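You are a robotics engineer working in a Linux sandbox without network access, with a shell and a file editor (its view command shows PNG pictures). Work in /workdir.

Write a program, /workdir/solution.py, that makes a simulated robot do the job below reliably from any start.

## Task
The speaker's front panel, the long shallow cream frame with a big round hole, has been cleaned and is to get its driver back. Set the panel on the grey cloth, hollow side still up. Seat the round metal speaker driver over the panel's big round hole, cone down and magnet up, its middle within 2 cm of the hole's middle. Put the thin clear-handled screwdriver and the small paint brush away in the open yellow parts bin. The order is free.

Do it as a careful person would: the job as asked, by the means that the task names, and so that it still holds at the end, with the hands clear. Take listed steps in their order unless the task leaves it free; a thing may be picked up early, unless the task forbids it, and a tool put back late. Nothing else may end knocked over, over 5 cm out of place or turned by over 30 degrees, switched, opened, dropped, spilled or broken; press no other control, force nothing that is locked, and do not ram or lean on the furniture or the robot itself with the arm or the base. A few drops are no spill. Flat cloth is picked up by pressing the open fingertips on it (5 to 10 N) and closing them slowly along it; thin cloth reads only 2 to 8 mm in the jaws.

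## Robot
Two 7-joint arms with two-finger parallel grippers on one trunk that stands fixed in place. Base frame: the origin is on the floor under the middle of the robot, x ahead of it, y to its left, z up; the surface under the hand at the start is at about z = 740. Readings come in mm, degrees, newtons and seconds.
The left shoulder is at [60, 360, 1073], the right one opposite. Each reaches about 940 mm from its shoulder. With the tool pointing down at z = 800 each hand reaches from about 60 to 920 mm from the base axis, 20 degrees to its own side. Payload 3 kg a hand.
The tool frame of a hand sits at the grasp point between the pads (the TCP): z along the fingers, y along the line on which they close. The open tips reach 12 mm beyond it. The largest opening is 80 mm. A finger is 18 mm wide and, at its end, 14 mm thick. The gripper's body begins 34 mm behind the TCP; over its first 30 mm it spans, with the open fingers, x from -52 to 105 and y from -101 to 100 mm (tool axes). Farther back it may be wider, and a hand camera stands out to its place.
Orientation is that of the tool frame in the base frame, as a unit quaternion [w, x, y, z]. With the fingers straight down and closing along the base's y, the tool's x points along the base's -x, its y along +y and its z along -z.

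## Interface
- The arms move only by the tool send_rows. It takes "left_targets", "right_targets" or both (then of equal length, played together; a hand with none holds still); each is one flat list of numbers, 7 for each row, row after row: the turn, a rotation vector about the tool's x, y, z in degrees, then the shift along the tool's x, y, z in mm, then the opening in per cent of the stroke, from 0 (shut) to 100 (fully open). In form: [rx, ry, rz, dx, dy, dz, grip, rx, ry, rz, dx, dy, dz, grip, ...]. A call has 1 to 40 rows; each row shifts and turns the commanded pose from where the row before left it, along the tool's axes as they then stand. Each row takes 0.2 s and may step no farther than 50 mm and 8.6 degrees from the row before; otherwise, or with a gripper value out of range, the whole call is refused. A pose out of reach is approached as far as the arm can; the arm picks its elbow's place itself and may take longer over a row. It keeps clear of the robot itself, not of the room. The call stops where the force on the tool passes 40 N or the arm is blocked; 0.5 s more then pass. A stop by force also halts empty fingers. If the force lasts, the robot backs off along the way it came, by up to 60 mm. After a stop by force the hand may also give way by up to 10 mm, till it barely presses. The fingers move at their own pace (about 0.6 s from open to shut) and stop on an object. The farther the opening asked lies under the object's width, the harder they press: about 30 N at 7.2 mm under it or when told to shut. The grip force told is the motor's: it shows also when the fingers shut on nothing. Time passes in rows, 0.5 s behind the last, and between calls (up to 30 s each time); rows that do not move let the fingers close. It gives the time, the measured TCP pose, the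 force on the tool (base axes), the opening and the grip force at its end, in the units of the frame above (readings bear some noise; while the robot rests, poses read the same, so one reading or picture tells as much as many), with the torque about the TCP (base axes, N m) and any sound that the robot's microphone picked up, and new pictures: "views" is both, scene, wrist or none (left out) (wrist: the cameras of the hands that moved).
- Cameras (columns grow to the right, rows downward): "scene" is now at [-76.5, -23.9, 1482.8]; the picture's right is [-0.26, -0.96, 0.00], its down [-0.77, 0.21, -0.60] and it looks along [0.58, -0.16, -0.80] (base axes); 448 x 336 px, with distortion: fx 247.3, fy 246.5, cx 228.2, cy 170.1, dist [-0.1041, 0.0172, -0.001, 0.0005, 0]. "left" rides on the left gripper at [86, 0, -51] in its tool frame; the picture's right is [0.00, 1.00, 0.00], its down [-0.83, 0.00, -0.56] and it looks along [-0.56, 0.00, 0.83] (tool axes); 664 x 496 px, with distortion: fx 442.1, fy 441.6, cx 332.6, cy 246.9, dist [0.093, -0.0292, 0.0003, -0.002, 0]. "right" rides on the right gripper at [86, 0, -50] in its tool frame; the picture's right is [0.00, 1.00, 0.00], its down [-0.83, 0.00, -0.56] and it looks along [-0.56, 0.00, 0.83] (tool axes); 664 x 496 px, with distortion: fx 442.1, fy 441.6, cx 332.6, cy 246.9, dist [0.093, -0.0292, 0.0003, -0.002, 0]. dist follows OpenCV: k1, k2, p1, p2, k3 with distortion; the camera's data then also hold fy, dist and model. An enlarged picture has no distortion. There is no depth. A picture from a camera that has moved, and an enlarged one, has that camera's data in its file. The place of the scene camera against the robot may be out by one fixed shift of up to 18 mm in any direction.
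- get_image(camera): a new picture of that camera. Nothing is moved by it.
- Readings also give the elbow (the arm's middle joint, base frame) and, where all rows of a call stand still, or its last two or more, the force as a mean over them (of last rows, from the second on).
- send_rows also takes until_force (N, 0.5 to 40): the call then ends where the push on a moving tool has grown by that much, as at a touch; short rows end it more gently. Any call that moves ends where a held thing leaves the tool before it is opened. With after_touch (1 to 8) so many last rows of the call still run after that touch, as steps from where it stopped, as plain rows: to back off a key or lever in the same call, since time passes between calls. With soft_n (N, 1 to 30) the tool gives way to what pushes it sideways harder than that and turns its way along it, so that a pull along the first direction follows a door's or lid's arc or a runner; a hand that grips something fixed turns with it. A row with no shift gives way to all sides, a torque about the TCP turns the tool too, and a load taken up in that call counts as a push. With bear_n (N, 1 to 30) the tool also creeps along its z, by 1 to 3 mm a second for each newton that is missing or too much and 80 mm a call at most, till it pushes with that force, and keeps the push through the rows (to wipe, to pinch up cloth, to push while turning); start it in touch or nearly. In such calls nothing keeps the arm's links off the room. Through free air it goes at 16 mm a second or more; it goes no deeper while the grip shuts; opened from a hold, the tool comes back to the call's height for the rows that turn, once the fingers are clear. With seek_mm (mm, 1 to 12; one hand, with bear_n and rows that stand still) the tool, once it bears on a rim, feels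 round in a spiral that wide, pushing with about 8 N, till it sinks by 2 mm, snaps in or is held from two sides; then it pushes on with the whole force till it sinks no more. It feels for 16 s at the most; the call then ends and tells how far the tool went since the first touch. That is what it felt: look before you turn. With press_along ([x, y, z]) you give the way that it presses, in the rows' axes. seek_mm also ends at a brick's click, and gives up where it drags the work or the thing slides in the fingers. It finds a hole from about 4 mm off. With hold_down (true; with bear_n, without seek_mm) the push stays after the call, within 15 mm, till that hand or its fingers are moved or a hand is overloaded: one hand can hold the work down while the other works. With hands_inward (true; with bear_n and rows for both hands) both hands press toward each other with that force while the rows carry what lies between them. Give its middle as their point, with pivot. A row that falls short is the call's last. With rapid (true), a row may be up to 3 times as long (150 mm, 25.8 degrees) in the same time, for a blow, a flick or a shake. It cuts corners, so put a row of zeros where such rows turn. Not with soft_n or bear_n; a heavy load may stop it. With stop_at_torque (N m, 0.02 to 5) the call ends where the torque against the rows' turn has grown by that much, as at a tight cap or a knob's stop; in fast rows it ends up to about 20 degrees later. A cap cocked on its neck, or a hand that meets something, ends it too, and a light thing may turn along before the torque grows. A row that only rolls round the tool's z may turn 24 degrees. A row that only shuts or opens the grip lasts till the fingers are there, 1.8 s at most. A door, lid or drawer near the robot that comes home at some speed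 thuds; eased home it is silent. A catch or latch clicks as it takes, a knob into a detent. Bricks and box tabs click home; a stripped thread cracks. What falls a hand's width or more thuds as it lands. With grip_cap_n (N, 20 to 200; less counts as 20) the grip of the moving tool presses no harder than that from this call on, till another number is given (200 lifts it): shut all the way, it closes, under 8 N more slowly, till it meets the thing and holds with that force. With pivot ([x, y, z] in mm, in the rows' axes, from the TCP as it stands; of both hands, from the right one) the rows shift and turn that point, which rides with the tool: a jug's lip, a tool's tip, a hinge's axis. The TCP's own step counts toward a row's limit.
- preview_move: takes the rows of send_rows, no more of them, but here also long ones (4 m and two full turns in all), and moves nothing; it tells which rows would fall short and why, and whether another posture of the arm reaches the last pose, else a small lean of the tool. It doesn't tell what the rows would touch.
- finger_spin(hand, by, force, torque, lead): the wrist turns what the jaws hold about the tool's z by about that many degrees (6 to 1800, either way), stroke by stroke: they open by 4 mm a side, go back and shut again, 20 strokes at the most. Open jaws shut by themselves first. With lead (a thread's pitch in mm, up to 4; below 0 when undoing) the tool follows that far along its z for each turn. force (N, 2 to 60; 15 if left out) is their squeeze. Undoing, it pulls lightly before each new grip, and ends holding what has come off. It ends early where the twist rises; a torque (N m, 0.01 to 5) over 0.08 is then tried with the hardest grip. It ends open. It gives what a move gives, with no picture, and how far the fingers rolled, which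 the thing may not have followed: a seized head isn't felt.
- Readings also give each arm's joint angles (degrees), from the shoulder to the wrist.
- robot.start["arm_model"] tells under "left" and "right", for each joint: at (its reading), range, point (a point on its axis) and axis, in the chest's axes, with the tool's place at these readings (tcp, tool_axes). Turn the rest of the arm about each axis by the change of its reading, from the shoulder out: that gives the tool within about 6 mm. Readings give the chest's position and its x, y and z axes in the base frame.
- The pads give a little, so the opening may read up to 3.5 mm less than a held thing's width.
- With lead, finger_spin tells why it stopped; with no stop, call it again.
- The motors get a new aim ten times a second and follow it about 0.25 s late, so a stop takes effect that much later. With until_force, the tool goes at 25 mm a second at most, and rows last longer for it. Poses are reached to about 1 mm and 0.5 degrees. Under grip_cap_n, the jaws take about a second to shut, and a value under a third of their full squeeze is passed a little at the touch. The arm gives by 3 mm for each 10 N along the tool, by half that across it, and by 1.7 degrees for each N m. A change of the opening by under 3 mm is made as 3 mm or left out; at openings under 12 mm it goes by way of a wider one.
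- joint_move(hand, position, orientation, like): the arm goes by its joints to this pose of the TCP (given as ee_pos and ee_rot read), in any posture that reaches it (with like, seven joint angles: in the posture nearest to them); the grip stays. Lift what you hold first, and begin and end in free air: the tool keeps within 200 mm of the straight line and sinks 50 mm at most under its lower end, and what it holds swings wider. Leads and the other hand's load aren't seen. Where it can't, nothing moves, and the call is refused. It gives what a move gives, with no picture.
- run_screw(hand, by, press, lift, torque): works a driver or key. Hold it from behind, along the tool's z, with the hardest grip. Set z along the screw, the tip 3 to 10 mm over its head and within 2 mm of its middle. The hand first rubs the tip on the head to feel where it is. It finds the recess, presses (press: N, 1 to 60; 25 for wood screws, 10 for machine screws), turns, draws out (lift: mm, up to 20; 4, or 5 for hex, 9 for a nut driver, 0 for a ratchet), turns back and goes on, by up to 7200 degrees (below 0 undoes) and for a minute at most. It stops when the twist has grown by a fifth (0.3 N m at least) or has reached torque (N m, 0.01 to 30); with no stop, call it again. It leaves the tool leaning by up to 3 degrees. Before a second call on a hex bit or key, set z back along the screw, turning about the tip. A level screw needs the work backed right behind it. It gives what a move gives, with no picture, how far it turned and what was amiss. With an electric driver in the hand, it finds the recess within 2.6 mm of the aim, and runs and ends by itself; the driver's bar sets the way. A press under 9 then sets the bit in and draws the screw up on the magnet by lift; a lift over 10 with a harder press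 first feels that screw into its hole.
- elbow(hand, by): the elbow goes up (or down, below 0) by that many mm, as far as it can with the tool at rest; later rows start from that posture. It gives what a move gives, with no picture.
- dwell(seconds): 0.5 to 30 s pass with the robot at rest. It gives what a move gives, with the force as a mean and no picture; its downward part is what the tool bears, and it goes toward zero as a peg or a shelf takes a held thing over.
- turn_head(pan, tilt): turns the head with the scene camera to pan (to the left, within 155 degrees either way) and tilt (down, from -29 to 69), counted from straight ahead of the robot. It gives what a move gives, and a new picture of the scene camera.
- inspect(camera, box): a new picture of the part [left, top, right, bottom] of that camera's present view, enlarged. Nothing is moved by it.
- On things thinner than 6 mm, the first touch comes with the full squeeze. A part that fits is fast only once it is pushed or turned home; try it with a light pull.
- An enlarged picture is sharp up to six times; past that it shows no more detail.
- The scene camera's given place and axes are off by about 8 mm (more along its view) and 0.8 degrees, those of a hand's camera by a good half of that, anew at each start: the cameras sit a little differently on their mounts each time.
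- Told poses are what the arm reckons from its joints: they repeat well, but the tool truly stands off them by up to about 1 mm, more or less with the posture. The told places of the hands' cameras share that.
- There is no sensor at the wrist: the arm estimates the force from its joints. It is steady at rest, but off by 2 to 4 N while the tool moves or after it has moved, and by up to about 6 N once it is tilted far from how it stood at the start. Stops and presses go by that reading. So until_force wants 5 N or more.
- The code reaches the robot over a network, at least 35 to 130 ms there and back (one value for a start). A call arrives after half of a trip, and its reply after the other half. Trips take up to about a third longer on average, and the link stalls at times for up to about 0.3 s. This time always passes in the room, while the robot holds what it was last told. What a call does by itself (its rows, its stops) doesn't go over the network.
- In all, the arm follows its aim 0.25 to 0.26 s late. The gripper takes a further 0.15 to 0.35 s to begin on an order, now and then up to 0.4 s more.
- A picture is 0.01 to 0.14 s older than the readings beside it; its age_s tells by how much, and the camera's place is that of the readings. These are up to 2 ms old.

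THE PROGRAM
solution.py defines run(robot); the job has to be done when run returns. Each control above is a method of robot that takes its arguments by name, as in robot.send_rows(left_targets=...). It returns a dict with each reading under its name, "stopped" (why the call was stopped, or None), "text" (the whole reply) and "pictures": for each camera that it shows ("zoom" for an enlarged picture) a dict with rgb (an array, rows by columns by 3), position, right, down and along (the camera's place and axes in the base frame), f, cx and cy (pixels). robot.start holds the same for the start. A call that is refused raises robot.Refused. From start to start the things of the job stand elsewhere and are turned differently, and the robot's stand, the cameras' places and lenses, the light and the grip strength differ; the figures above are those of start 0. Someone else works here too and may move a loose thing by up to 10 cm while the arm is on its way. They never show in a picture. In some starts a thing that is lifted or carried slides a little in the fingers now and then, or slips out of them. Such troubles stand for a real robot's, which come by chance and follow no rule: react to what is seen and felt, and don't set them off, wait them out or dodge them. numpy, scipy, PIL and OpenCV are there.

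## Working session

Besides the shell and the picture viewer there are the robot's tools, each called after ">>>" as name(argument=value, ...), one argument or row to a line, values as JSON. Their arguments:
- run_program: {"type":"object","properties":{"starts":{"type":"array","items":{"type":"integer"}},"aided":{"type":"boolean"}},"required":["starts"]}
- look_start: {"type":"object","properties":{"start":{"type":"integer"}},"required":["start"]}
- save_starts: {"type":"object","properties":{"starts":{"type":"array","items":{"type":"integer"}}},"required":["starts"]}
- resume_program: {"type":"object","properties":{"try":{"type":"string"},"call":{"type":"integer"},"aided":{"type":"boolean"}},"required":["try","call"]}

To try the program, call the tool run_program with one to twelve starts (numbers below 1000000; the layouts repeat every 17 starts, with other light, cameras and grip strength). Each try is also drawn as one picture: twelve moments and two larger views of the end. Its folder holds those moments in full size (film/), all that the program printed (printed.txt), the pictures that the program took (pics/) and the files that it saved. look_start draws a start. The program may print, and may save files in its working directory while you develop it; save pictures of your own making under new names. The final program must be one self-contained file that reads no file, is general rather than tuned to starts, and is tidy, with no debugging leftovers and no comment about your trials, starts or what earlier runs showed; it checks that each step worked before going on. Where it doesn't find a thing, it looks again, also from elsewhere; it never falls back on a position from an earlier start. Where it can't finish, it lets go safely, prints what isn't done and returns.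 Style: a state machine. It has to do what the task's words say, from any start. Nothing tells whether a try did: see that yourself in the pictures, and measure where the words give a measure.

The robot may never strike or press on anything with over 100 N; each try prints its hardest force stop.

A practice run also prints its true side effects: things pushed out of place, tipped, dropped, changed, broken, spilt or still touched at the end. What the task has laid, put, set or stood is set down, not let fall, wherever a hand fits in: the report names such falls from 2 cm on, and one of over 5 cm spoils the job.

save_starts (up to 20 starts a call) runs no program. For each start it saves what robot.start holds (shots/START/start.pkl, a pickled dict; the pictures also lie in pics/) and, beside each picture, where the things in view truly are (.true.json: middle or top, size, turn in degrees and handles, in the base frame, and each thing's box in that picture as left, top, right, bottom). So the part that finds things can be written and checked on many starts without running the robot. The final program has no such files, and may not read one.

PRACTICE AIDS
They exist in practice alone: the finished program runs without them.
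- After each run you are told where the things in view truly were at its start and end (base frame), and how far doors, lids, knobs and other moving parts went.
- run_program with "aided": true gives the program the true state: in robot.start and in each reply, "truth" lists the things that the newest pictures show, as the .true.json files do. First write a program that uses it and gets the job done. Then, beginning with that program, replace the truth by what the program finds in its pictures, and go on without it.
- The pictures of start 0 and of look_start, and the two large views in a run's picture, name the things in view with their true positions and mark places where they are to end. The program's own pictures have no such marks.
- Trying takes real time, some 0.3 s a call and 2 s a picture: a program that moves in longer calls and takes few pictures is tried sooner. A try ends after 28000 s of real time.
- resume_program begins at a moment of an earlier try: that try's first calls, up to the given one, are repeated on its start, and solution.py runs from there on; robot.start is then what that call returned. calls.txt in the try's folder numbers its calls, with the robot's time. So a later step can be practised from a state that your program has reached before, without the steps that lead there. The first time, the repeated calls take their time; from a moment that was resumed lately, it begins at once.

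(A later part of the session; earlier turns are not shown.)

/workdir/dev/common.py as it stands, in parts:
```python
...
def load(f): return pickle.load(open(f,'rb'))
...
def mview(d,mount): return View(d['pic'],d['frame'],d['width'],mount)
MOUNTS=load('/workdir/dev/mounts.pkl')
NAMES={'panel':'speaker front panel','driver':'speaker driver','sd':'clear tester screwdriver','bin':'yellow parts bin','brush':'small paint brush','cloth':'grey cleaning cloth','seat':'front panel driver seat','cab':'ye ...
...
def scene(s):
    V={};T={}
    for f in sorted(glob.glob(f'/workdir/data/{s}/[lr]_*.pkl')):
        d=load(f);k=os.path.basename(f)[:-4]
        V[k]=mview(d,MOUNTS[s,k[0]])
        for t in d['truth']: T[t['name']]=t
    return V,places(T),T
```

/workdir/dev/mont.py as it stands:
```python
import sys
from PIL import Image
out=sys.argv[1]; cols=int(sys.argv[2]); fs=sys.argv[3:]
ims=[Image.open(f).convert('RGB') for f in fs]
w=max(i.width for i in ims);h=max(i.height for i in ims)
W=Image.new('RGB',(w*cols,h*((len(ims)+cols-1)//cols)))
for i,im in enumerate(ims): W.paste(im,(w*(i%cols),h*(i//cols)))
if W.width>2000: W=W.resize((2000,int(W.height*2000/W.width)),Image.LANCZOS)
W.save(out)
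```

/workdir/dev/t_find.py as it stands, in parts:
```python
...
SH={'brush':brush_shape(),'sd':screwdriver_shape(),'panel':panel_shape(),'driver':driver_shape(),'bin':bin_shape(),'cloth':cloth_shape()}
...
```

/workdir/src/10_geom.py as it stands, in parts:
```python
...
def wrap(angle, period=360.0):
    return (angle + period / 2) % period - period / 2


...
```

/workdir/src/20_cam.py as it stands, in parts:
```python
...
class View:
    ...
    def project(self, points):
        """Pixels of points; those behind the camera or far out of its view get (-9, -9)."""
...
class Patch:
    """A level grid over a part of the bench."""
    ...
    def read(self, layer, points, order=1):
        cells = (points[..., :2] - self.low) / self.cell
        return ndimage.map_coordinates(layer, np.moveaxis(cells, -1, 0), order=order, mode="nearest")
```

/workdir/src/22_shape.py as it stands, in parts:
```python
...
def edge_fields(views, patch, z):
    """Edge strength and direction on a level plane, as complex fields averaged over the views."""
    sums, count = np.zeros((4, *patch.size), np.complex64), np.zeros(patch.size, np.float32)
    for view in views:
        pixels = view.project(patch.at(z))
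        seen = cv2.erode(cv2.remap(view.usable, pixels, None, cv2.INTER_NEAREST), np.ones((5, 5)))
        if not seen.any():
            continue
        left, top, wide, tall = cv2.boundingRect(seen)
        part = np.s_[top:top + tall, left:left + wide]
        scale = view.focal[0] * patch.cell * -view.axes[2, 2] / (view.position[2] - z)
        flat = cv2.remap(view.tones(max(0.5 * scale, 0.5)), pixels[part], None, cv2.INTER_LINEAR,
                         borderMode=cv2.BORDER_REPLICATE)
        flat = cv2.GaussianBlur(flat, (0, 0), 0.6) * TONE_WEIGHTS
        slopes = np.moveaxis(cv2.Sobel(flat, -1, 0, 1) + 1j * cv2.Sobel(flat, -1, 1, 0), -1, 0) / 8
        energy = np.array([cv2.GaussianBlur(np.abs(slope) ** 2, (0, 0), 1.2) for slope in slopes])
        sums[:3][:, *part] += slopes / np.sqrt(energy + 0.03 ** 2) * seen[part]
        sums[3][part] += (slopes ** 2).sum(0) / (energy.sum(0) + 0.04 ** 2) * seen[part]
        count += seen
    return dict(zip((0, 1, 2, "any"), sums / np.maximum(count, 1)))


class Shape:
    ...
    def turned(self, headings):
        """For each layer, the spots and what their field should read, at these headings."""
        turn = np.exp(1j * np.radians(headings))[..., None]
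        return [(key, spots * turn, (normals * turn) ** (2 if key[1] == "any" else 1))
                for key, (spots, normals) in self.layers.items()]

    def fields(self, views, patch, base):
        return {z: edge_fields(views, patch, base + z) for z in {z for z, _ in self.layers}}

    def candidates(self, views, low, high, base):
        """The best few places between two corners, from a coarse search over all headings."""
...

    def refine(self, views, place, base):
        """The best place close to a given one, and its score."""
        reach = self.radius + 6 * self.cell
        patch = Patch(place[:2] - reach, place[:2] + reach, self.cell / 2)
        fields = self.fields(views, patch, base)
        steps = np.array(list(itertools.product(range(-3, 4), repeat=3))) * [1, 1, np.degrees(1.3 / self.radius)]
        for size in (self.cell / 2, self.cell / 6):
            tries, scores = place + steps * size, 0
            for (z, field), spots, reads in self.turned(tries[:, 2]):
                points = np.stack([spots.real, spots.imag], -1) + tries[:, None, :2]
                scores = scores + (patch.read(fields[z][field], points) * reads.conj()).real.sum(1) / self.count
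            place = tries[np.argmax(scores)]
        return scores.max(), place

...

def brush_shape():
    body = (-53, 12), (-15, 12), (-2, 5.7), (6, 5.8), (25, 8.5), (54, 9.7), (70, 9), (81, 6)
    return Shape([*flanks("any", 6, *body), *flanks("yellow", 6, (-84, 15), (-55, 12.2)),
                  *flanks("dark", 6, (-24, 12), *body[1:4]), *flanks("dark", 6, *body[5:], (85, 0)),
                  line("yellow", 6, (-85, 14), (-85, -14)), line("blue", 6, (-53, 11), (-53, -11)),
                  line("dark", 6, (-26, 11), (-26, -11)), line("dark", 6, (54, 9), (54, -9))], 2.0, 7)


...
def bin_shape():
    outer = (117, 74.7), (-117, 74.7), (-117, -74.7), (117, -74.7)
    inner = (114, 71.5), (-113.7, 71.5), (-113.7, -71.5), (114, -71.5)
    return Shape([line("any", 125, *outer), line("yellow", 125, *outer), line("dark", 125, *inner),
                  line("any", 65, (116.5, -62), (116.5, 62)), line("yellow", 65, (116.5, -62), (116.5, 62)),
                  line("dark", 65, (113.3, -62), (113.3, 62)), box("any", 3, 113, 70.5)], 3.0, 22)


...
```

```bash
cd /workdir && cat dev/ex7.py dev/ex6.py dev/optb.py dev/reach2.py; ls data/16 runs
```

```text
NAMES={'panel':'speaker front panel','driver':'speaker driver','sd':'clear tester screwdriver','bin':'yellow parts bin','brush':'small paint brush','cloth':'grey cleaning cloth','seat':'front panel driver seat'}
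def run(robot):
    g=Rig0(robot); L,R=g.arms['left'],g.arms['right']
    T={t['name']:t for t in robot.start['truth']}
    log=open('log.txt','w')
    def say(*a): print(*a,file=log,flush=True)
    def place(k):
        t=T[NAMES[k]]; c=t.get('centre') or t.get('top'); y=t.get('yaw') or 0
        return np.array([c[0],c[1],wrap({'panel':y+90,'sd':y-90,'bin':y-90}.get(k,y))],float)
    def look(a,tag,k):
        r=g.shot(a.name,tag)
        for t in r['truth']:
            o=T.get(t['name'])
            if o and t['name']!=NAMES[k] and 'centre' in t and np.linalg.norm(np.subtract(t['centre'],o['centre']))>3: say('   MOVED',t['name'],o['centre'],t['centre'])
            T[t['name']]=t
        t=[t for t in r['truth'] if t['name']==NAMES[k]]
        p,A=a.frame
        if t: t=t[0]; say(tag,'t',g.last['clock'],t['centre'],t['yaw'],t['tilt'],t['foot_top_z'],'in hand',(A.T@(np.array(t['centre'])-p)).round(),'w',a.width,'tcp',a.pose.round())
        else: say(tag,'not seen','w',a.width)
    def go(a,*poses,**kw):
        r=a.route([np.array(p,float) for p in poses])
        if r is None: say('NO ROUTE',np.round(poses)); return 'no route'
        st=a.move(*r[1],**kw)
        if st: say('   stop',st,a.pose.round(1),a.reading('force'))
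        return st
    def tool_grasp(pl,x,p,flip):
        h=1.5+12*np.cos(np.radians(p))+9*abs(np.sin(np.radians(p)))
        pose=np.r_[0,0,0,pl[2]+180+flip,p,0]; d=(h-5)/np.cos(np.radians(p))
        pose[:3]=placed([x,0,5],pl,740)-axes_of(pose)[:,2]*d
        return pose
    def rel(b,side,u,v,h,p):
        xy=placed([u,side*v,0],b); return np.array([xy[0],xy[1],740+h,b[2]-90*side,p,0])
    def tool(k,grips,rels,opening):
        go(L,L.camera_pose([*place(k)[:2],745],330,0,20)); look(L,k+'0',k)
        best=None
        for x,p,f in grips:
            gp=tool_grasp(place(k),x,p,f); r=L.route([at_height(gp,920),gp])
            if not r: continue
            for side in (1,-1):
                rp=rel(place('bin'),side,*rels[p]); r2=L.route([at_height(rp,980),rp],at_height(r[1][-1],920),r[2][0])
                if r2 and (best is None or min(r[0],r2[0],20)>best[0]): best=min(r[0],r2[0],20),gp,side,p,(x,p,f)
        if best is None: say('NO PLAN',k); return
        _,gp,side,p,info=best; say('plan',info,side)
        L.opening=opening
        go(L,at_height(gp,920)); look(L,k+'1',k)
        go(L,raised(gp,15)); go(L,gp,step=4,until_force=6); look(L,k+'2',k)
        L.grip(0); look(L,k+'3',k)
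        go(L,raised(gp,40),step=10); look(L,k+'4',k)
        go(L,at_height(gp,930),step=25); look(L,k+'5',k)
        rp=rel(place('bin'),side,*rels[p])
        go(L,at_height(rp,980),step=30,turn=6); look(L,k+'6',k)
        rp=rel(place('bin'),side,*rels[p])
        go(L,at_height(rp,920),step=20)
        go(L,rp,step=5,until_force=7); look(L,k+'7',k)
        L.grip(L.width+9); look(L,k+'8',k)
        go(L,at_height(L.pose,900),step=8,until_force=8); go(L,L.camera_pose([*place('bin')[:2],760],360,L.pose[3],20)); look(L,k+'9',k)
    go(R,[450,-450,1100,0,0,0])
    tool('sd',[(30,-11,0)],{-11:(12,23,49,19)},26)
    tool('brush',[(45,-20,0),(45,-8,0),(-40,-20,180),(-40,-8,180)],{-20:(8,28,104,23),-8:(8,30,104,35)},42)
    go(L,[450,400,1100,0,0,0])
    go(R,R.camera_pose([*place('panel')[:2],745],330,0,20)); look(R,'panel0','panel')
    pl=place('panel'); best=None
    sg=-1 if abs(pl[2])<90 else 1
    for p in (0,10,20,30):
        gp=np.r_[placed([8,sg*50.5,0],pl)[:2],740+2.5+12*np.cos(np.radians(p))+9*np.sin(np.radians(p)),wrap(pl[2],180),p,0]
        r=R.route([at_height(gp,880),gp])
        if r and r[0]>6: break
    say('panel pitch',p)
    R.opening=44
    go(R,at_height(gp,880)); look(R,'panel1','panel')
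    go(R,raised(gp,30)); go(R,gp,step=4,until_force=6); look(R,'panel2','panel')
    R.grip(0); look(R,'panel3','panel')
    go(R,raised(gp,30),step=8); look(R,'panel4','panel')
    go(R,raised(gp,80),step=15); look(R,'panel5','panel')
    c=place('cloth'); turn=-90-2.3
    dst=np.array([c[0],c[1],pl[2]-wrap(pl[2],180)+turn])
    pp=np.r_[placed(seen_from(gp[:3],pl),dst),turn,gp[4],0]
    go(R,raised(pp,80),step=25,turn=5); look(R,'panel6','panel')
    go(R,raised(pp,20),step=15); go(R,raised(pp,-5),step=3,until_force=6); look(R,'panel7','panel')
    R.grip(40); go(R,raised(R.pose,120),step=15); look(R,'panel8','panel')
    go(R,R.camera_pose([*place('driver')[:2],760],330,0,25)); look(R,'driver0','driver')
    d=place('driver'); best=None
    for yaw in (0,45,-45,90,-90):
      for p in (0,15):
        gp=np.array([d[0],d[1],781,yaw,p,0]); r=R.route([at_height(gp,880),gp])
        if r and (best is None or min(r[0],10)>best[0]): best=min(r[0],10),gp
    gp=best[1]; R.opening=70
    go(R,at_height(gp,880)); look(R,'driver1','driver')
    go(R,raised(gp,30)); go(R,gp,step=4,until_force=6); R.grip(0); look(R,'driver3','driver')
    go(R,raised(gp,30),step=8); look(R,'driver4','driver'); go(R,raised(gp,90),step=15); look(R,'driver5','driver')
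    pl=place('panel'); s=placed([8,0,0],pl)
    pp=np.array([s[0],s[1],781+15,gp[3]+wrap(pl[2]-d[2],90),gp[4],0])
    go(R,at_height(pp,871),step=25,turn=5); look(R,'driver6','driver')
    go(R,raised(pp,20),step=15); go(R,raised(pp,-6),step=3,until_force=6); look(R,'driver7','driver')
    R.grip(70); go(R,raised(R.pose,150),step=15); look(R,'driver8','driver')
SCAN={'left':[((730,300),500,0,8),((720,60),470,-45,5),((420,130),440,0,34),((480,60),380,-90,0),((560,220),400,-175,15),((520,200),400,60,-5)],
      'right':[((720,-100),500,30,5),((420,-380),440,0,34),((450,-120),400,0,20),((460,-200),380,90,0),((520,-260),400,175,15),((520,-330),400,-50,-5)]}
def run(robot):
    g=Rig0(robot)
    T={t['name']:t for t in robot.start['truth']}
    def go(h,pose):
        a=g.arms[h]; r=a.route([np.array(pose,float)])
        if r is None: print('NO ROUTE',h,np.round(pose)); return False
        st=a.move(*r[1])
        if st: print('stopped',h,st)
        return st is None
    def v(h,t,d,yaw,pitch,tag):
        if go(h,g.arms[h].camera_pose(t,d,yaw,pitch)):
            r=g.shot(h,f'{h[0]}_{tag}')
            for t in r['truth']: T[t['name']]=t
    go('right',[450,-450,1100,0,0,0])
    for k,(t,d,y,p) in enumerate(SCAN['left']): v('left',[*t,740],d,y,p,f'scan{k}')
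    def close(h,name,tag,views):
        c=np.array(T[name]['centre'],float); c[2]=min(c[2],760)
        for k,(d,y,p) in enumerate(views):
            a=g.arms[h]
            for dy,dp in [(0,0),(0,-10),(0,-20),(30,0),(-30,0),(0,-34)]:
                pose=a.camera_pose(c,d,y+dy,p+dp)
                if a.route([pose]) and pose[2]>915: v(h,c,d,y+dy,p+dp,f'{tag}{k}'); break
            else: print('no view',tag,k)
    close('left','small paint brush','brush',[(330,0,25)])
    close('left','yellow parts bin','bin',[(400,0,20)])
    close('left','clear tester screwdriver','sd',[(290,50,34)])
    go('left',[450,400,1100,0,0,0])
    for k,(t,d,y,p) in enumerate(SCAN['right']): v('right',[*t,740],d,y,p,f'scan{k}')
    close('right','speaker front panel','panel',[(300,90,30),(330,0,10)])
    close('right','speaker driver','driver',[(280,60,34)])
    go('right',[450,-450,1100,0,0,0])
    g.shot('scene','scene')
from common import *
from scipy.optimize import differential_evolution
def box(x,y,z,s=6):
    g=[np.linspace(a,b,max(2,int(np.ceil((b-a)/s))+1)) for a,b in (x,y,z)]
    P=np.stack(np.meshgrid(*g,indexing='ij'),-1); m=np.ones(P.shape[:3],bool); m[1:-1,1:-1,1:-1]=False
    return P[m]
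def hand(w):
    P=[box((-9,9),(-w/2-14,w/2+14),(-10,12)),box((-11,11),(-w/2-26,w/2+26),(-34,-14))]
    b=box((-1,1),(-101,101),(-105,-34),4); b=box((-24,24),(-101,101),(-105,-34)); b[:,0]*=(18+(-34-b[:,2])/71*6)/24; P.append(b)
    P.append(box((-31,31),(-35,35),(-110,-75)))
    P.append(box((-52,-30),(-17,17),(-82,-46)))
    c=box((-12,12),(-12,12),(-12,12)); c=c@Rotation.from_euler('y',-34,degrees=True).as_matrix().T+[94,0,-65]; P.append(c)
    for t in np.linspace(0,1,10): P.append(box((-5,5),(-5,5),(-5,5),10)+np.array([30,0,-100])*(1-t)+np.array([86,0,-73])*t)
    a=np.linspace(0,2*np.pi,30)
    for z in range(-110,-220,-8): P.append(np.c_[44*np.cos(a),44*np.sin(a),z+0*a])
    P.append(box((-25,25),(-92,104),(-140,-105),8))
    return np.vstack(P)
W=np.array([[0,73,62.5,117,2.2,62.5],[0,-73,62.5,117,2.2,62.5],[-115,0,62.5,2.2,75,62.5],[114.5,0,32.5,2.5,75,32.5],[115,68.5,62.5,2.2,6.5,62.5],[115,-68.5,62.5,2.2,6.5,62.5],[-109,0,110,5,72,5],[0,0,-48,1000,1000,51.5]])
def sdf(P):
    d=np.abs(P[:,None]-W[:,:3])-W[:,3:]
    return (np.linalg.norm(np.maximum(d,0),axis=2)+np.minimum(d.max(2),0)).min(1)
H=hand(28); print(len(H))
for L,hw in ((135,4),(170,12)):
  for clear in (5,):
    def f(v,show=False):
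        pose=v[:6];R=axes_of(pose); al=v[6]; off=v[7]
        d=np.array([np.cos(np.radians(al)),0,np.sin(np.radians(al))]); n=np.array([-d[2],0,d[0]])
        c=n*7+d*off
        T=np.array([c+d*s+np.array([0,y,0]) for s in np.linspace(-L/2,L/2,12) for y in(-hw,hw)])@R.T+pose[:3]
        cz=(R@c+pose[:3])[2]
        hp=H@R.T+pose[:3]; hp=hp[hp[:,2]<140]
        ch=sdf(hp).min() if len(hp) else 99
        ct=min((70-abs(T[:,1])).min(),(111-abs(T[:,0])).min())
        flat=abs((R@d)[1])/np.hypot(*(R@d)[:2])*L+2*hw*abs((R@d)[0])
        pen=max(0,clear-ch)+max(0,clear-ct)+max(0,6-T[:,2].min())+max(0,flat-138)
        if show: print(L,clear,'fall',round(cz-9,1),'pose',v.round(0),'ch',round(ch,1),'ct',round(ct,1),'pen',round(pen,1))
        return cz-9+(60 if ch<1 else 0)+12*pen
    for seed in range(4):
        r=differential_evolution(f,[(-110,130),(-60,60),(15,100),(0,180),(-45,60),(-50,50),(-30,45),(-L/2+10,L/2-10)],seed=seed,maxiter=300,popsize=14,tol=1e-3,polish=False)
        f(r.x,True); sys.stdout.flush()
from common import *
from scanplan import Rg
import json,time
def truth0(s):
    T={}
    for c in ['scene','left','right']:
        for t in json.load(open(f'/workdir/shots/{s}/pics/000_{c}.true.json'))['things']: T[t['name']]=t
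    return T
def reach(a,pose):
    st=np.array([520,300*np.sign(a.shoulder[1]),1000,0,0,0.]); q=a.trace([st])[1][-1]
    r=a.route([at_height(pose,950),pose],st,q)
    return None if r is None else round(r[0])
def rel(b,side,u,v,h,p,roll=0):
    xy=placed([u,side*v,0],b)
    return np.array([xy[0],xy[1],740+h,b[2]-90*side,p,roll])
if __name__=='__main__':
  for s in range(17):
    T=truth0(s);g=Rg(s); t=T[NAMES['bin']]; b=np.array([*t['centre'][:2],t['yaw']-90]); t=T[NAMES['brush']]; br=np.array([*t['centre'][:2],t['yaw']]); t=T[NAMES['sd']]; sd=np.array([*t['centre'][:2],t['yaw']-90])
    L,R=g.arms['left'],g.arms['right']
    def gp(pl,x,p,flip=0): return np.r_[placed([x,0,0],pl)[:2],754,pl[2]+180+flip,p,0]
    print(s,'sd rel L',[reach(L,rel(b,sg,12,24,49,19)) for sg in(1,-1)],'R',[reach(R,rel(b,sg,12,24,49,19)) for sg in(1,-1)],
      'br rel L',[reach(L,rel(b,sg,8,28,100,p)) for sg in(1,-1) for p in (22,35)],
      'br grasp',[reach(L,gp(br,x,p,f)) for x,f in((45,0),(-40,180)) for p in(-20,-8)],'sd grasp',reach(L,gp(sd,30,-11)),reach(R,gp(sd,30,-11)))
data/16:
calls.txt
film
film.png
l_bin0.pkl
l_bin0.png
l_brush0.pkl
l_brush0.png
l_scan0.pkl
l_scan0.png
l_scan1.pkl
l_scan1.png
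l_scan2.pkl
l_scan2.png
l_scan3.pkl
l_scan3.png
l_scan4.pkl
l_scan4.png
l_scan5.pkl
l_scan5.png
l_sd0.pkl
l_sd0.png
pics
printed.txt
r_driver0.pkl
r_driver0.png
r_panel0.pkl
r_panel0.png
r_panel1.pkl
r_panel1.png
r_scan0.pkl
r_scan0.png
r_scan1.pkl
r_scan1.png
r_scan2.pkl
r_scan2.png
r_scan3.pkl
r_scan3.png
r_scan4.pkl
r_scan4.png
r_scan5.pkl
r_scan5.png
scene.pkl
scene.png
solution.py

runs:
002_start0
003_start3
004_start0
005_start2
006_start6
007_start6
008_start0
008_start1
008_start2
008_start3
008_start4
008_start5
008_start6
008_start7
008_start8
009_start10
009_start11
009_start12
009_start13
009_start14
009_start15
009_start16
009_start5
009_start9
010_start11
010_start2
010_start3
```

View /workdir/start0/pics/000_scene.png

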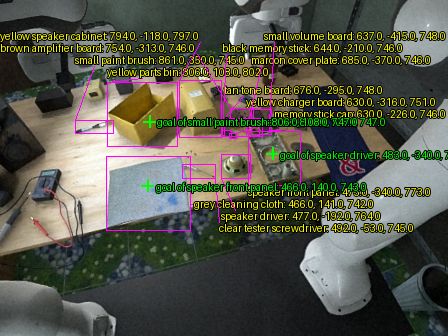

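```bash
cd /workdir/dev && cat > lay.py <<'E'
from common import *
np.set_printoptions(linewidth=220,suppress=True)
for s in range(17):
    V,P,T=scene(s)
    print(s,' '.join(f"{k}{tuple(int(x) for x in P[k].round())}".replace(' ','') for k in ('cloth','bin','brush','sd','driver','panel','cab')))
for n,t in T.items():
    c=t.get('centre') or t.get('top')
    print(n,c,t.get('size'),t.get('yaw'))
E
python lay.py
cat > ortho.py <<'E'
from common import *
def ortho(V,low=(250,-700),high=(1100,750),cell=2.0,z=742):
    pa=Patch(low,high,cell); st=[]
    for n,v in V.items():
        if 'scan' not in n: continue
        px=v.project(pa.at(z)); ok=cv2.remap(v.usable,px,None,cv2.INTER_NEAREST)>0
        im=cv2.remap(v.rgb,px,None,cv2.INTER_LINEAR).astype(np.float32); im[~ok]=np.nan; st.append(im)
    import warnings; warnings.simplefilter('ignore')
    return np.nan_to_num(np.nanmedian(st,0)).astype(np.uint8)[::-1,::-1,::-1]
if __name__=='__main__':
    ims=[ortho(scene(int(s))[0]) for s in sys.argv[1:]]
    cv2.imwrite('/tmp/o.png',np.vstack([np.hstack(ims[i:i+2]) for i in range(0,len(ims),2)]))
E
python ortho.py 2 16 5 9
```

```text
0 cloth(466,141,-2) bin(806,108,-46) brush(861,350,96) sd(492,-53,50) driver(477,-192,-84) panel(475,-340,0) cab(794,-118,6)
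1 cloth(416,141,-2) bin(752,102,36) brush(775,315,-153) sd(442,-53,50) driver(373,-182,-90) panel(425,-340,0) cab(744,-118,6)
2 cloth(366,41,-2) bin(647,35,97) brush(415,231,-3) sd(392,-153,50) driver(353,-288,19) panel(375,-440,0) cab(694,-218,6)
3 cloth(466,141,-2) bin(773,136,87) brush(713,365,116) sd(492,-53,50) driver(440,-191,141) panel(475,-340,0) cab(794,-118,6)
4 cloth(466,41,-2) bin(807,-8,92) brush(846,286,74) sd(492,-153,50) driver(408,-291,-38) panel(475,-440,0) cab(794,-218,6)
5 cloth(416,41,-2) bin(698,6,-158) brush(817,240,126) sd(442,-153,50) driver(444,-296,-42) panel(425,-440,0) cab(744,-218,6)
6 cloth(366,91,-2) bin(648,146,7) brush(715,357,114) sd(392,-103,50) driver(359,-239,7) panel(337,-409,174) cab(694,-168,6)
7 cloth(466,141,-2) bin(806,217,11) brush(748,410,-45) sd(492,-53,50) driver(423,-210,79) panel(456,-414,-1) cab(794,-118,6)
8 cloth(466,91,-2) bin(739,85,118) brush(780,434,-168) sd(492,-103,50) driver(490,-239,178) panel(475,-390,0) cab(794,-168,6)
9 cloth(466,91,-2) bin(749,58,106) brush(799,349,-160) sd(492,-103,50) driver(481,-241,-25) panel(475,-390,0) cab(794,-168,6)
10 cloth(416,91,-2) bin(743,55,-97) brush(716,395,107) sd(442,-103,50) driver(433,-249,-138) panel(425,-390,0) cab(744,-168,6)
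11 cloth(366,141,-2) bin(641,82,-168) brush(723,311,148) sd(392,-53,50) driver(385,-211,-172) panel(355,-353,4) cab(694,-118,6)
12 cloth(416,141,-2) bin(621,173,91) brush(722,409,-69) sd(442,-53,50) driver(447,-209,10) panel(425,-340,0) cab(744,-118,6)
13 cloth(416,41,-2) bin(748,121,164) brush(690,327,74) sd(442,-153,50) driver(415,-314,-174) panel(425,-440,0) cab(744,-218,6)
14 cloth(466,91,-2) bin(785,80,91) brush(770,347,-83) sd(492,-103,50) driver(480,-251,99) panel(475,-390,0) cab(794,-168,6)
15 cloth(416,141,-2) bin(749,202,78) brush(721,437,-28) sd(442,-53,50) driver(437,-166,-139) panel(425,-340,0) cab(744,-118,6)
16 cloth(466,91,-2) bin(800,48,83) brush(841,329,154) sd(492,-103,50) driver(473,-230,89) panel(447,-369,-176) cab(794,-168,6)
speaker front panel [447.0, -369.0, 773.0] [122.0, 232.0, 66.0] 94.0
grey cleaning cloth [466.0, 91.0, 742.0] None None
speaker driver [473.0, -230.0, 764.0] [94.0, 94.0, 49.0] 89.0
front panel driver seat [439.0, -370.0, 752.0] [92.0, 92.0] 94.0
clear tester screwdriver [492.0, -103.0, 745.0] [12.0, 10.0, 135.0] 140.0
yellow parts bin [800.0, 48.0, 802.0] [150.0, 235.0, 125.0] 173.0
small paint brush [841.0, 329.0, 745.0] [170.0, 28.0, 10.0] 154.0
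yellow speaker cabinet [794.0, -168.0, 797.0] [122.0, 232.0, 115.0] -84.0
driver screw [591.0, -79.0, 742.0] [7.0, 7.0, 10.0] 173.0
small volume board [637.0, -465.0, 748.0] [44.0, 27.0, 16.0] -177.0
yellow charger board [630.0, -365.0, 751.0] [50.0, 27.0, 17.0] -153.0
copper wire loop [627.0, -507.0, 742.0] [57.0, 59.0, 5.0] -90.0
dusty relay board [610.0, -581.0, 753.0] [68.0, 54.0, 24.0] -30.0
tall subwoofer bass knob [727.0, 569.0, 945.0] None None
multimeter range dial [578.0, 464.0, 771.0] None None
digital multimeter [580.0, 464.0, 754.0] [73.0, 128.0, 28.0] -99.0
tall black subwoofer [827.0, 632.0, 865.0] [160.0, 223.0, 250.0] -58.0
clear display window [881.0, 666.0, 991.0] [80.0, 44.0, 3.0] -50.0
cream cube speaker [1100.0, 300.0, 777.0] [78.0, 78.0, 74.0] -90.0
black test probe [439.0, 330.0, 747.0] [17.0, 17.0, 111.0] -83.0
red lead plug [534.0, 442.0, 774.0] [23.0, 14.0, 10.0] -99.0
black lead plug [519.0, 444.0, 774.0] [23.0, 14.0, 10.0] -99.0
maroon cover plate [685.0, -420.0, 746.0] [152.0, 40.0, 7.0] -180.0
brown board chip [672.0, -526.0, 741.0] [32.0, 20.0, 2.0] -30.0
black test lead [410.0, 368.0, 742.0] None None
red test lead [405.0, 394.0, 743.0] None None
red test probe [414.0, 473.0, 747.0] [17.0, 17.0, 111.0] -52.0
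black memory stick [645.0, -260.0, 746.0] [23.0, 11.0, 48.0] -41.0
memory stick cap [630.0, -276.0, 746.0] [23.0, 11.0, 19.0] -41.0
tan tone board [676.0, -345.0, 748.0] [163.0, 83.0, 16.0] -137.0
soldering iron [464.0, 578.0, 752.0] [27.0, 27.0, 225.0] -120.0
```

View /tmp/o.png

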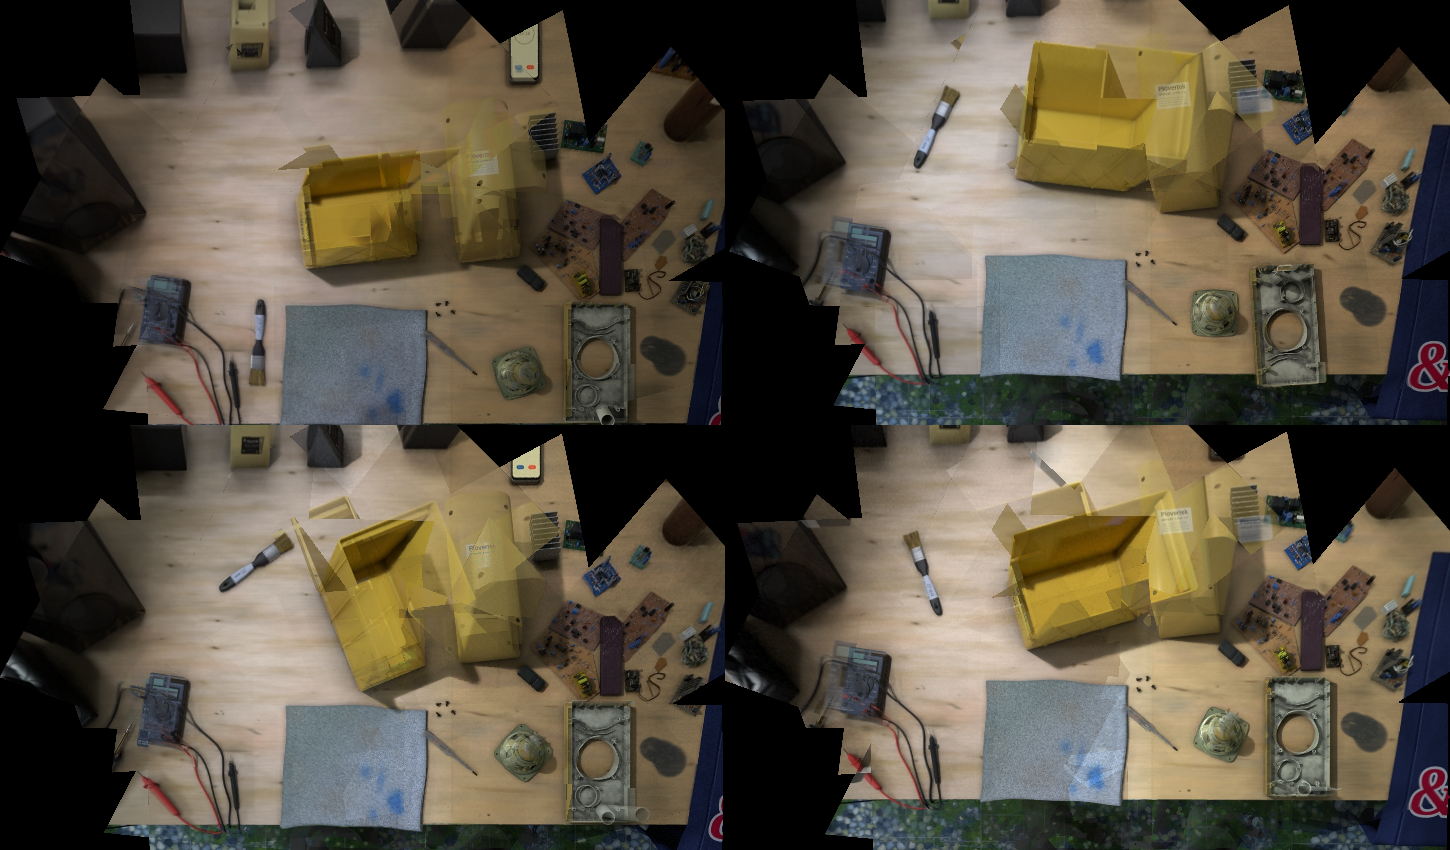

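```bash
cd /workdir/dev && cat > t_bin.py <<'E'
from common import *
np.set_printoptions(linewidth=220,suppress=True)
sh=bin_shape()
for s in (16,0,5,7,12,13):
    V,P,T=scene(s); S=[v for n,v in V.items() if 'scan' in n]
    C=sh.candidates(S,(250,-560),(950,520),740)
    print(s,P['bin'],[ (round(float(c[0]),2),c[1].round().tolist()) for c in [sh.refine(S,p,740) for p in C]],'true',round(sh.refine(S,P['bin'],740)[0],2),'flip',round(sh.refine(S,P['bin']+[0,0,180],740)[0],2))
    # per-layer scores
    patch=Patch(P['bin'][:2]-200,P['bin'][:2]+200,1.5); F=sh.fields(S,patch,740)
    for pl in (P['bin'],P['bin']+[0,0,180]):
        print('   ',[(k,round(float((patch.read(F[k[0]][k[1]],np.stack([sp.real,sp.imag],-1)+pl[:2])*rd.conj()).real.mean()),2)) for k,sp,rd in sh.turned(pl[2])])
E
python t_bin.py; python mont.py /tmp/m.png 3 ../data/16/l_scan0.png ../data/16/l_scan1.png ../data/16/r_scan0.png ../data/16/l_bin0.png ../data/7/l_bin0.png ../data/5/l_bin0.png
```

```text
16 [800.  48.  83.] [(0.63, [800.0, 50.0, 263.0]), (0.48, [796.0, 17.0, 264.0]), (0.44, [794.0, 2.0, 263.0])] true 0.7 flip 0.63
    [((125, 'any'), 1.03), ((125, 2), 0.58), ((125, 0), 0.24), ((65, 'any'), 0.55), ((65, 2), 0.74), ((65, 0), 0.88), ((3, 'any'), 0.6)]
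    [((125, 'any'), 0.96), ((125, 2), 0.7), ((125, 0), 0.26), ((65, 'any'), 0.0), ((65, 2), 0.19), ((65, 0), 0.01), ((3, 'any'), 0.64)]
0 [806. 108. -46.] [(0.53, [806.0, 109.0, 314.0]), (0.31, [764.0, 150.0, 135.0]), (0.31, [744.0, 110.0, 223.0])] true 0.53 flip 0.41
    [((125, 'any'), 0.69), ((125, 2), 0.38), ((125, 0), 0.53), ((65, 'any'), 0.48), ((65, 2), 0.31), ((65, 0), 0.26), ((3, 'any'), 0.51)]
    [((125, 'any'), 0.46), ((125, 2), 0.31), ((125, 0), 0.37), ((65, 'any'), 0.18), ((65, 2), 0.47), ((65, 0), 0.05), ((3, 'any'), 0.5)]
5 [ 698.    6. -158.] [(0.57, [696.0, 4.0, 202.0]), (0.48, [680.0, -2.0, 202.0]), (0.41, [731.0, 18.0, 21.0])] true 0.57 flip 0.45
    [((125, 'any'), 0.77), ((125, 2), 0.3), ((125, 0), 0.61), ((65, 'any'), 0.59), ((65, 2), 0.41), ((65, 0), -0.51), ((3, 'any'), 0.6)]
    [((125, 'any'), 0.64), ((125, 2), 0.11), ((125, 0), 0.44), ((65, 'any'), 0.17), ((65, 2), 0.32), ((65, 0), -0.03), ((3, 'any'), 0.56)]
7 [806. 217.  11.] [(0.71, [805.0, 217.0, 11.0]), (0.48, [746.0, 206.0, 191.0]), (0.49, [824.0, 220.0, 191.0])] true 0.71 flip 0.56
    [((125, 'any'), 0.83), ((125, 2), 0.74), ((125, 0), 0.47), ((65, 'any'), 0.96), ((65, 2), 0.98), ((65, 0), 0.85), ((3, 'any'), 0.58)]
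    [((125, 'any'), 0.63), ((125, 2), 0.71), ((125, 0), 0.49), ((65, 'any'), 0.32), ((65, 2), 0.01), ((65, 0), -0.2), ((3, 'any'), 0.62)]
12 [621. 173.  91.] [(0.8, [621.0, 174.0, 92.0]), (0.47, [622.0, 136.0, 272.0]), (0.42, [620.0, 219.0, 91.0])] true 0.81 flip 0.65
    [((125, 'any'), 1.1), ((125, 2), 0.79), ((125, 0), 0.47), ((65, 'any'), 0.83), ((65, 2), 0.91), ((65, 0), 0.89), ((3, 'any'), 0.7)]
    [((125, 'any'), 0.95), ((125, 2), 0.7), ((125, 0), 0.47), ((65, 'any'), -0.02), ((65, 2), 0.14), ((65, 0), 0.09), ((3, 'any'), 0.64)]
13 [748. 121. 164.] [(0.72, [747.0, 122.0, 163.0]), (0.51, [794.0, 108.0, 344.0]), (0.35, [674.0, 143.0, 343.0])] true 0.72 flip 0.58
    [((125, 'any'), 0.87), ((125, 2), 0.77), ((125, 0), 0.69), ((65, 'any'), 0.78), ((65, 2), 0.85), ((65, 0), -0.22), ((3, 'any'), 0.66)]
    [((125, 'any'), 0.63), ((125, 2), 0.6), ((125, 0), 0.6), ((65, 'any'), 0.02), ((65, 2), 0.31), ((65, 0), 0.17), ((3, 'any'), 0.62)]
```

View /tmp/m.png

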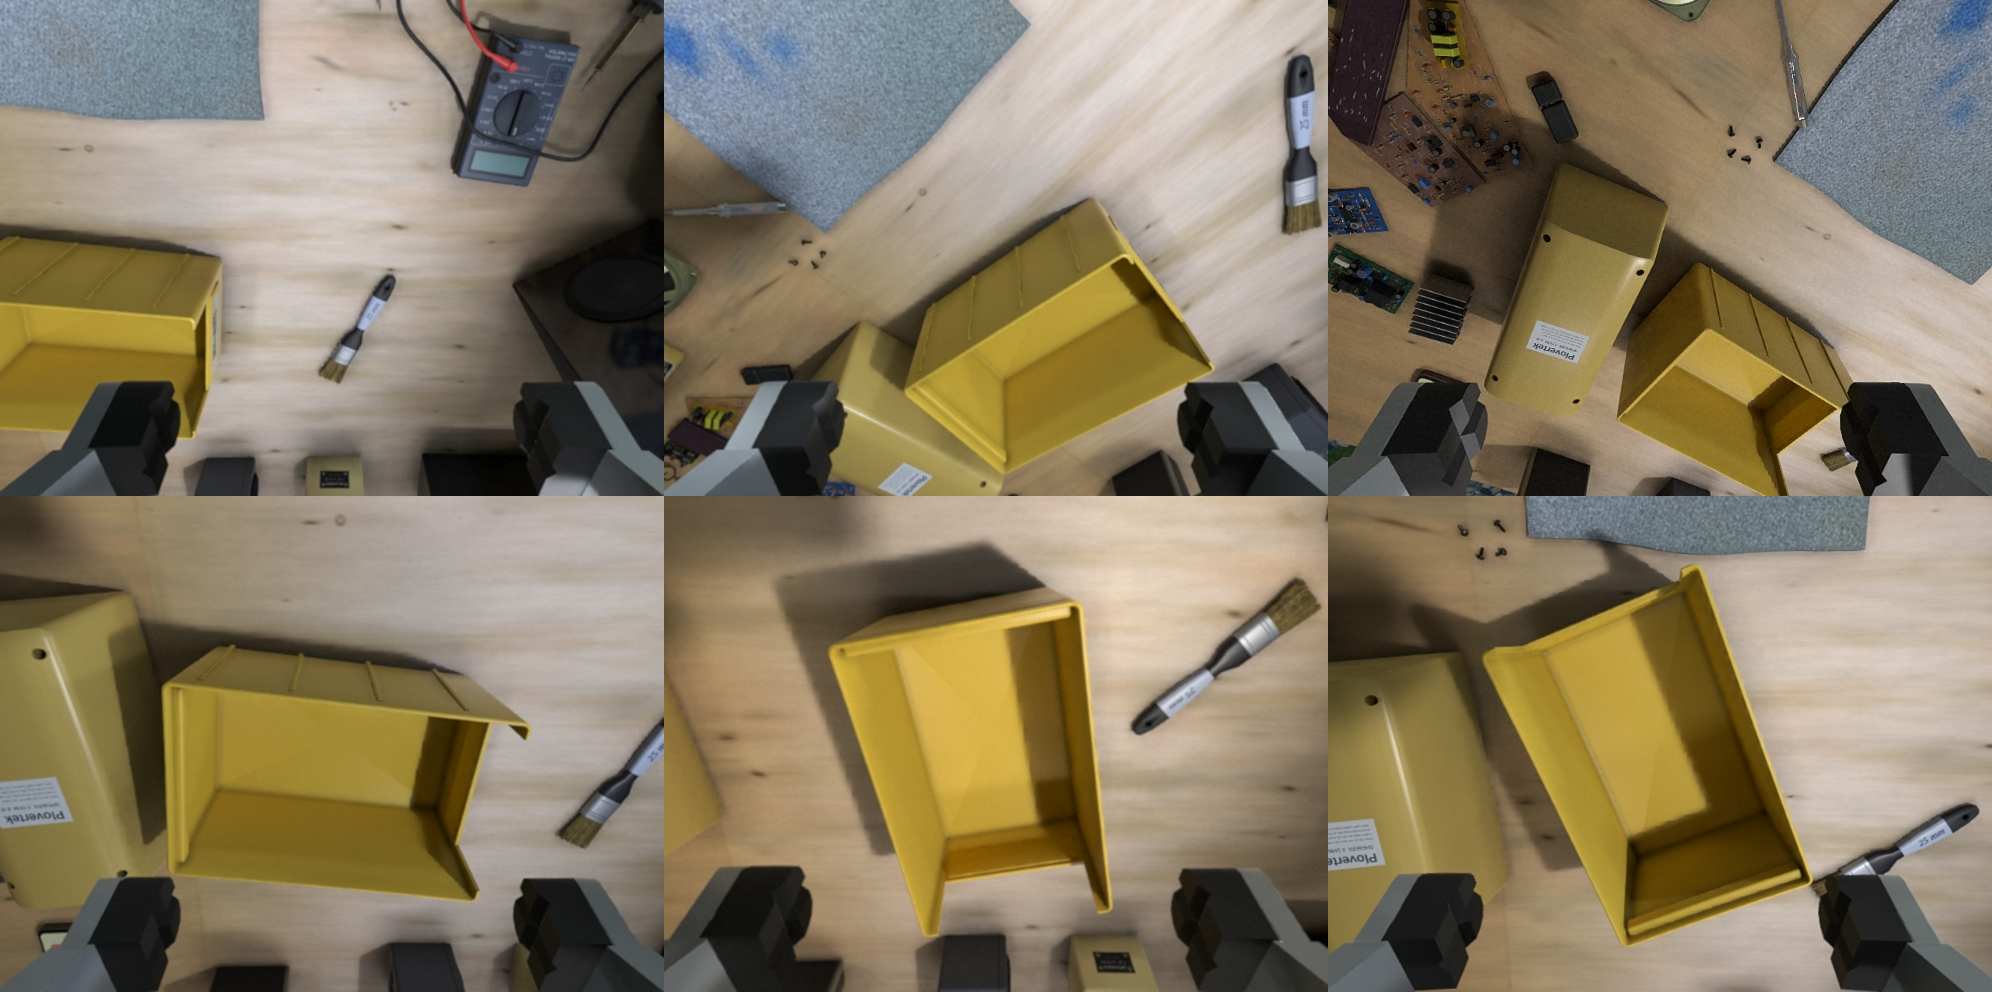

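```bash
cd /workdir && python - <<'E'
import re
p='src/22_shape.py'; s=open(p).read()
s=s.replace('''    """Edge strength and direction on a level plane, as complex fields averaged over the views."""''','''    """Edge strength and direction on a level plane, as complex fields averaged over the views."""''')
s=s.replace('''    return dict(zip((0, 1, 2, "any"), sums / np.maximum(count, 1)))''','''    return dict(zip((0, 1, 2, "any"), sums / np.maximum(count, 1)), seen=np.minimum(count, 1))''')
old=s[s.index('    def refine('):s.index('def brush_shape')]
new='''    def refine(self, views, place, base, share=0.7):
        """The best place close to a given one, and its score; at least that share of the edges counts."""
        reach = self.radius + 6 * self.cell
        patch = Patch(place[:2] - reach, place[:2] + reach, self.cell / 2)
        fields = self.fields(views, patch, base)
        steps = np.array(list(itertools.product(range(-3, 4), repeat=3))) * [1, 1, np.degrees(1.3 / self.radius)]
        for size in (self.cell / 2, self.cell / 6):
            tries, scores, seen = place + steps * size, 0, 0
            for (z, field), spots, reads in self.turned(tries[:, 2]):
                points = np.stack([spots.real, spots.imag], -1) + tries[:, None, :2]
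                scores = scores + (patch.read(fields[z][field], points) * reads.conj()).real.sum(1)
                seen = seen + patch.read(fields[z]["seen"], points).sum(1)
            best = np.argmax(scores)
            place = tries[best]
        self.last_seen = seen[best] / self.count
        return scores[best] / max(seen[best], share * self.count), place

    def find(self, views, low, high, base, share=0.7):
        """The score and place of the best match between two corners."""
        places = self.candidates(views, low, high, base)
        if self.period == 360:
            places += [place + [0, 0, 180] for place in places]
        return max((self.refine(views, place, base, share) for place in places), key=lambda match: match[0])


'''
s=s.replace(old,new); open(p,'w').write(s)
E
cd dev && cat > t_stage.py <<'E'
from common import *
from t_find import SH
np.set_printoptions(linewidth=220,suppress=True)
for s in (2,3,11):
  for k in ('sd','brush','panel','driver'):
    out=[]
    for st in (0,1,2,3,4,5):
        f=f'/workdir/runs/010_start{s}/{k}{st}.pkl'
        if not os.path.exists(f): continue
        d=load(f); T={t['name']:t for t in d['truth']}
        if NAMES[k] not in T: continue
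        P=places(T); v=mview(d,MOUNTS[s,'l' if k in('sd','brush') else 'r']); sh=SH[k]
        z=T[NAMES[k]]['centre'][2]-{'sd':5,'brush':5,'panel':33,'driver':24.5}[k]
        if st<4: z=740
        sc,p=sh.refine([v],P[k],z,0.05); seen=sh.last_seen
        fs=max(sh.refine([v],P[k]+o,z,0.25)[0] for o in ([20,0,0],[0,20,0],[-20,0,0],[0,-20,0],[40,40,0],[-40,40,0],[40,-40,0],[-40,-40,0]))
        e=np.r_[p[:2]-P[k][:2],wrap(p[2]-P[k][2],sh.period)]
        out.append(f"{st}:{sc:.2f}/{fs:.2f} v{seen:.2f} e{np.abs(e[:2]).max():.1f}")
    print(s,k,' | '.join(out))
E
python t_stage.py
cat > t_bin2.py <<'E'
from common import *
from t_find import SH
sh=SH['bin']; r=[]
for s in range(17):
    V,P,T=scene(s); S=[v for n,v in V.items() if 'scan' in n]
    sc,p=sh.find(S,(250,-560),(950,520),740); fl=sh.refine(S,p+[0,0,180],740)[0]
    sc2,p2=sh.find([V['l_bin0']],P['bin'][:2]-110,P['bin'][:2]+110,740); fl2=sh.refine([V['l_bin0']],p2+[0,0,180],740)[0]
    print(s,round(sc,2),round(fl,2),np.r_[p[:2]-P['bin'][:2],wrap(p[2]-P['bin'][2])].round(1),round(sc2,2),round(fl2,2),np.r_[p2[:2]-P['bin'][:2],wrap(p2[2]-P['bin'][2])].round(1))
E
python t_bin2.py
```

```text
2 sd 0:1.02/0.30 v1.00 e1.9 | 1:1.02/0.52 v1.00 e0.5 | 2:1.01/0.65 v0.45 e1.1 | 3:0.79/0.31 v0.16 e1.3 | 4:0.99/0.35 v0.16 e3.2 | 5:0.90/0.34 v0.16 e1.9
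2 brush 0:1.15/0.38 v1.00 e0.7 | 1:1.09/0.42 v1.00 e1.0 | 2:0.95/0.57 v0.56 e4.0 | 3:1.10/0.49 v0.27 e4.0 | 4:1.07/0.52 v0.55 e3.7 | 5:1.10/0.47 v1.00 e1.7
2 panel 0:0.96/0.46 v1.00 e0.4 | 1:1.00/0.59 v0.70 e0.8 | 2:0.85/0.30 v0.10 e1.2 | 3:0.82/0.25 v0.08 e1.2 | 4:1.01/0.26 v0.07 e1.6 | 5:1.02/0.30 v0.08 e2.8
2 driver 0:1.02/0.28 v1.00 e0.3 | 1:0.97/0.23 v1.00 e0.7 | 3:0.92/0.25 v0.52 e1.3 | 4:0.92/0.37 v0.61 e1.0 | 5:0.89/0.43 v0.63 e1.3
3 sd 0:1.04/0.34 v1.00 e0.5 | 1:1.04/0.48 v1.00 e1.9 | 2:0.91/0.30 v0.29 e1.1 | 3:1.09/0.17 v0.05 e1.1 | 4:1.33/0.20 v0.05 e1.9 | 5:0.84/0.39 v0.05 e2.4
3 brush 0:1.13/0.29 v1.00 e1.3 | 1:1.09/0.41 v0.82 e2.0 | 2:0.67/0.63 v0.61 e2.7 | 3:0.40/0.35 v0.03 e4.0 | 4:0.40/0.26 v0.03 e4.0 | 5:0.49/0.35 v0.03 e4.0
3 panel 0:0.95/0.45 v1.00 e0.4 | 1:1.00/0.57 v0.68 e0.4 | 2:0.88/0.40 v0.11 e3.2 | 3:1.00/0.27 v0.07 e2.8 | 4:1.13/0.29 v0.06 e2.0 | 5:1.05/0.31 v0.07 e3.2
3 driver 0:1.02/0.22 v1.00 e1.0 | 1:0.95/0.15 v1.00 e0.7 | 3:1.00/0.36 v0.27 e1.0 | 4:0.73/0.20 v0.60 e0.0 | 5:0.82/0.25 v0.91 e0.3
11 sd 0:1.02/0.34 v1.00 e1.3 | 1:1.04/0.57 v1.00 e0.8 | 2:1.08/0.32 v0.40 e1.3 | 3:0.89/0.29 v0.16 e3.2 | 4:1.08/0.28 v0.16 e1.1 | 5:0.82/0.29 v0.16 e0.8
11 brush 0:1.09/0.38 v1.00 e0.7 | 1:1.05/0.30 v0.73 e1.7 | 2:0.53/0.43 v0.75 e3.0 | 3:0.84/0.54 v0.18 e4.0 | 4:1.04/0.54 v0.18 e1.7 | 5:1.12/0.27 v0.18 e4.0
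11 panel 0:0.95/0.40 v1.00 e0.4 | 1:0.99/0.58 v0.64 e0.4 | 2:0.96/0.22 v0.09 e0.4 | 3:0.82/0.22 v0.08 e0.8 | 4:1.12/0.23 v0.08 e0.8 | 5:0.90/0.23 v0.08 e1.6
11 driver 0:1.01/0.31 v1.00 e1.0 | 1:0.93/0.30 v1.00 e0.7 | 3:0.80/0.44 v0.59 e0.7 | 4:0.82/0.41 v0.58 e0.3 | 5:0.79/0.45 v0.58 e1.0
0 0.59 0.48 [0.  1.  0.5] 0.7 0.67 [  -1.    -0.5 -179.6]
1 0.65 0.52 [-1.  -0.5 -0.1] 0.92 0.84 [-1.   0.   0.2]
2 0.64 0.53 [-1.   3.   0.5] 0.82 0.64 [-2.   2.5  0.8]
3 0.77 0.63 [-2.   1.   0.3] 0.89 0.67 [-1.   0.   0.6]
4 0.65 0.53 [-2.5  4.  -0. ] 0.67 0.52 [-3.   1.  -0.3]
5 0.57 0.45 [-1.5 -2.   0.1] 0.9 0.77 [3.  1.  0.3]
6 0.8 0.62 [-0.5  1.  -0.3] 0.89 0.69 [-0.5  1.5 -0.5]
7 0.74 0.59 [-1.   0.  -0.2] 0.82 0.64 [-1.  -2.  -0.5]
8 0.65 0.56 [-1.   0.   0.3] 0.85 0.6 [-1.  -1.   0.5]
9 0.61 0.5 [-1.5  0.  -0. ] 0.77 0.57 [-1.5 -1.   0.2]
10 0.7 0.63 [-1.5  2.   0.1] 0.82 0.69 [-1.5  2.   0.7]
11 0.64 0.51 [-0.5  1.5  1.3] 0.85 0.76 [-1.5  2.   0.7]
12 0.8 0.65 [0.  0.5 0.7] 0.9 0.66 [0.  1.  0.7]
13 0.73 0.57 [-1.   0.5 -0.5] 0.88 0.72 [-0.5  0.5 -0.5]
14 0.72 0.6 [-2.   1.   0.4] 0.86 0.62 [-1.   0.5  0.7]
15 0.85 0.62 [-1.5  0.5 -0.3] 0.98 0.72 [-1.5  0.5 -0.3]
16 0.73 0.66 [0.  2.  0.1] 0.85 0.67 [-1.5  0.5  0.8]
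```

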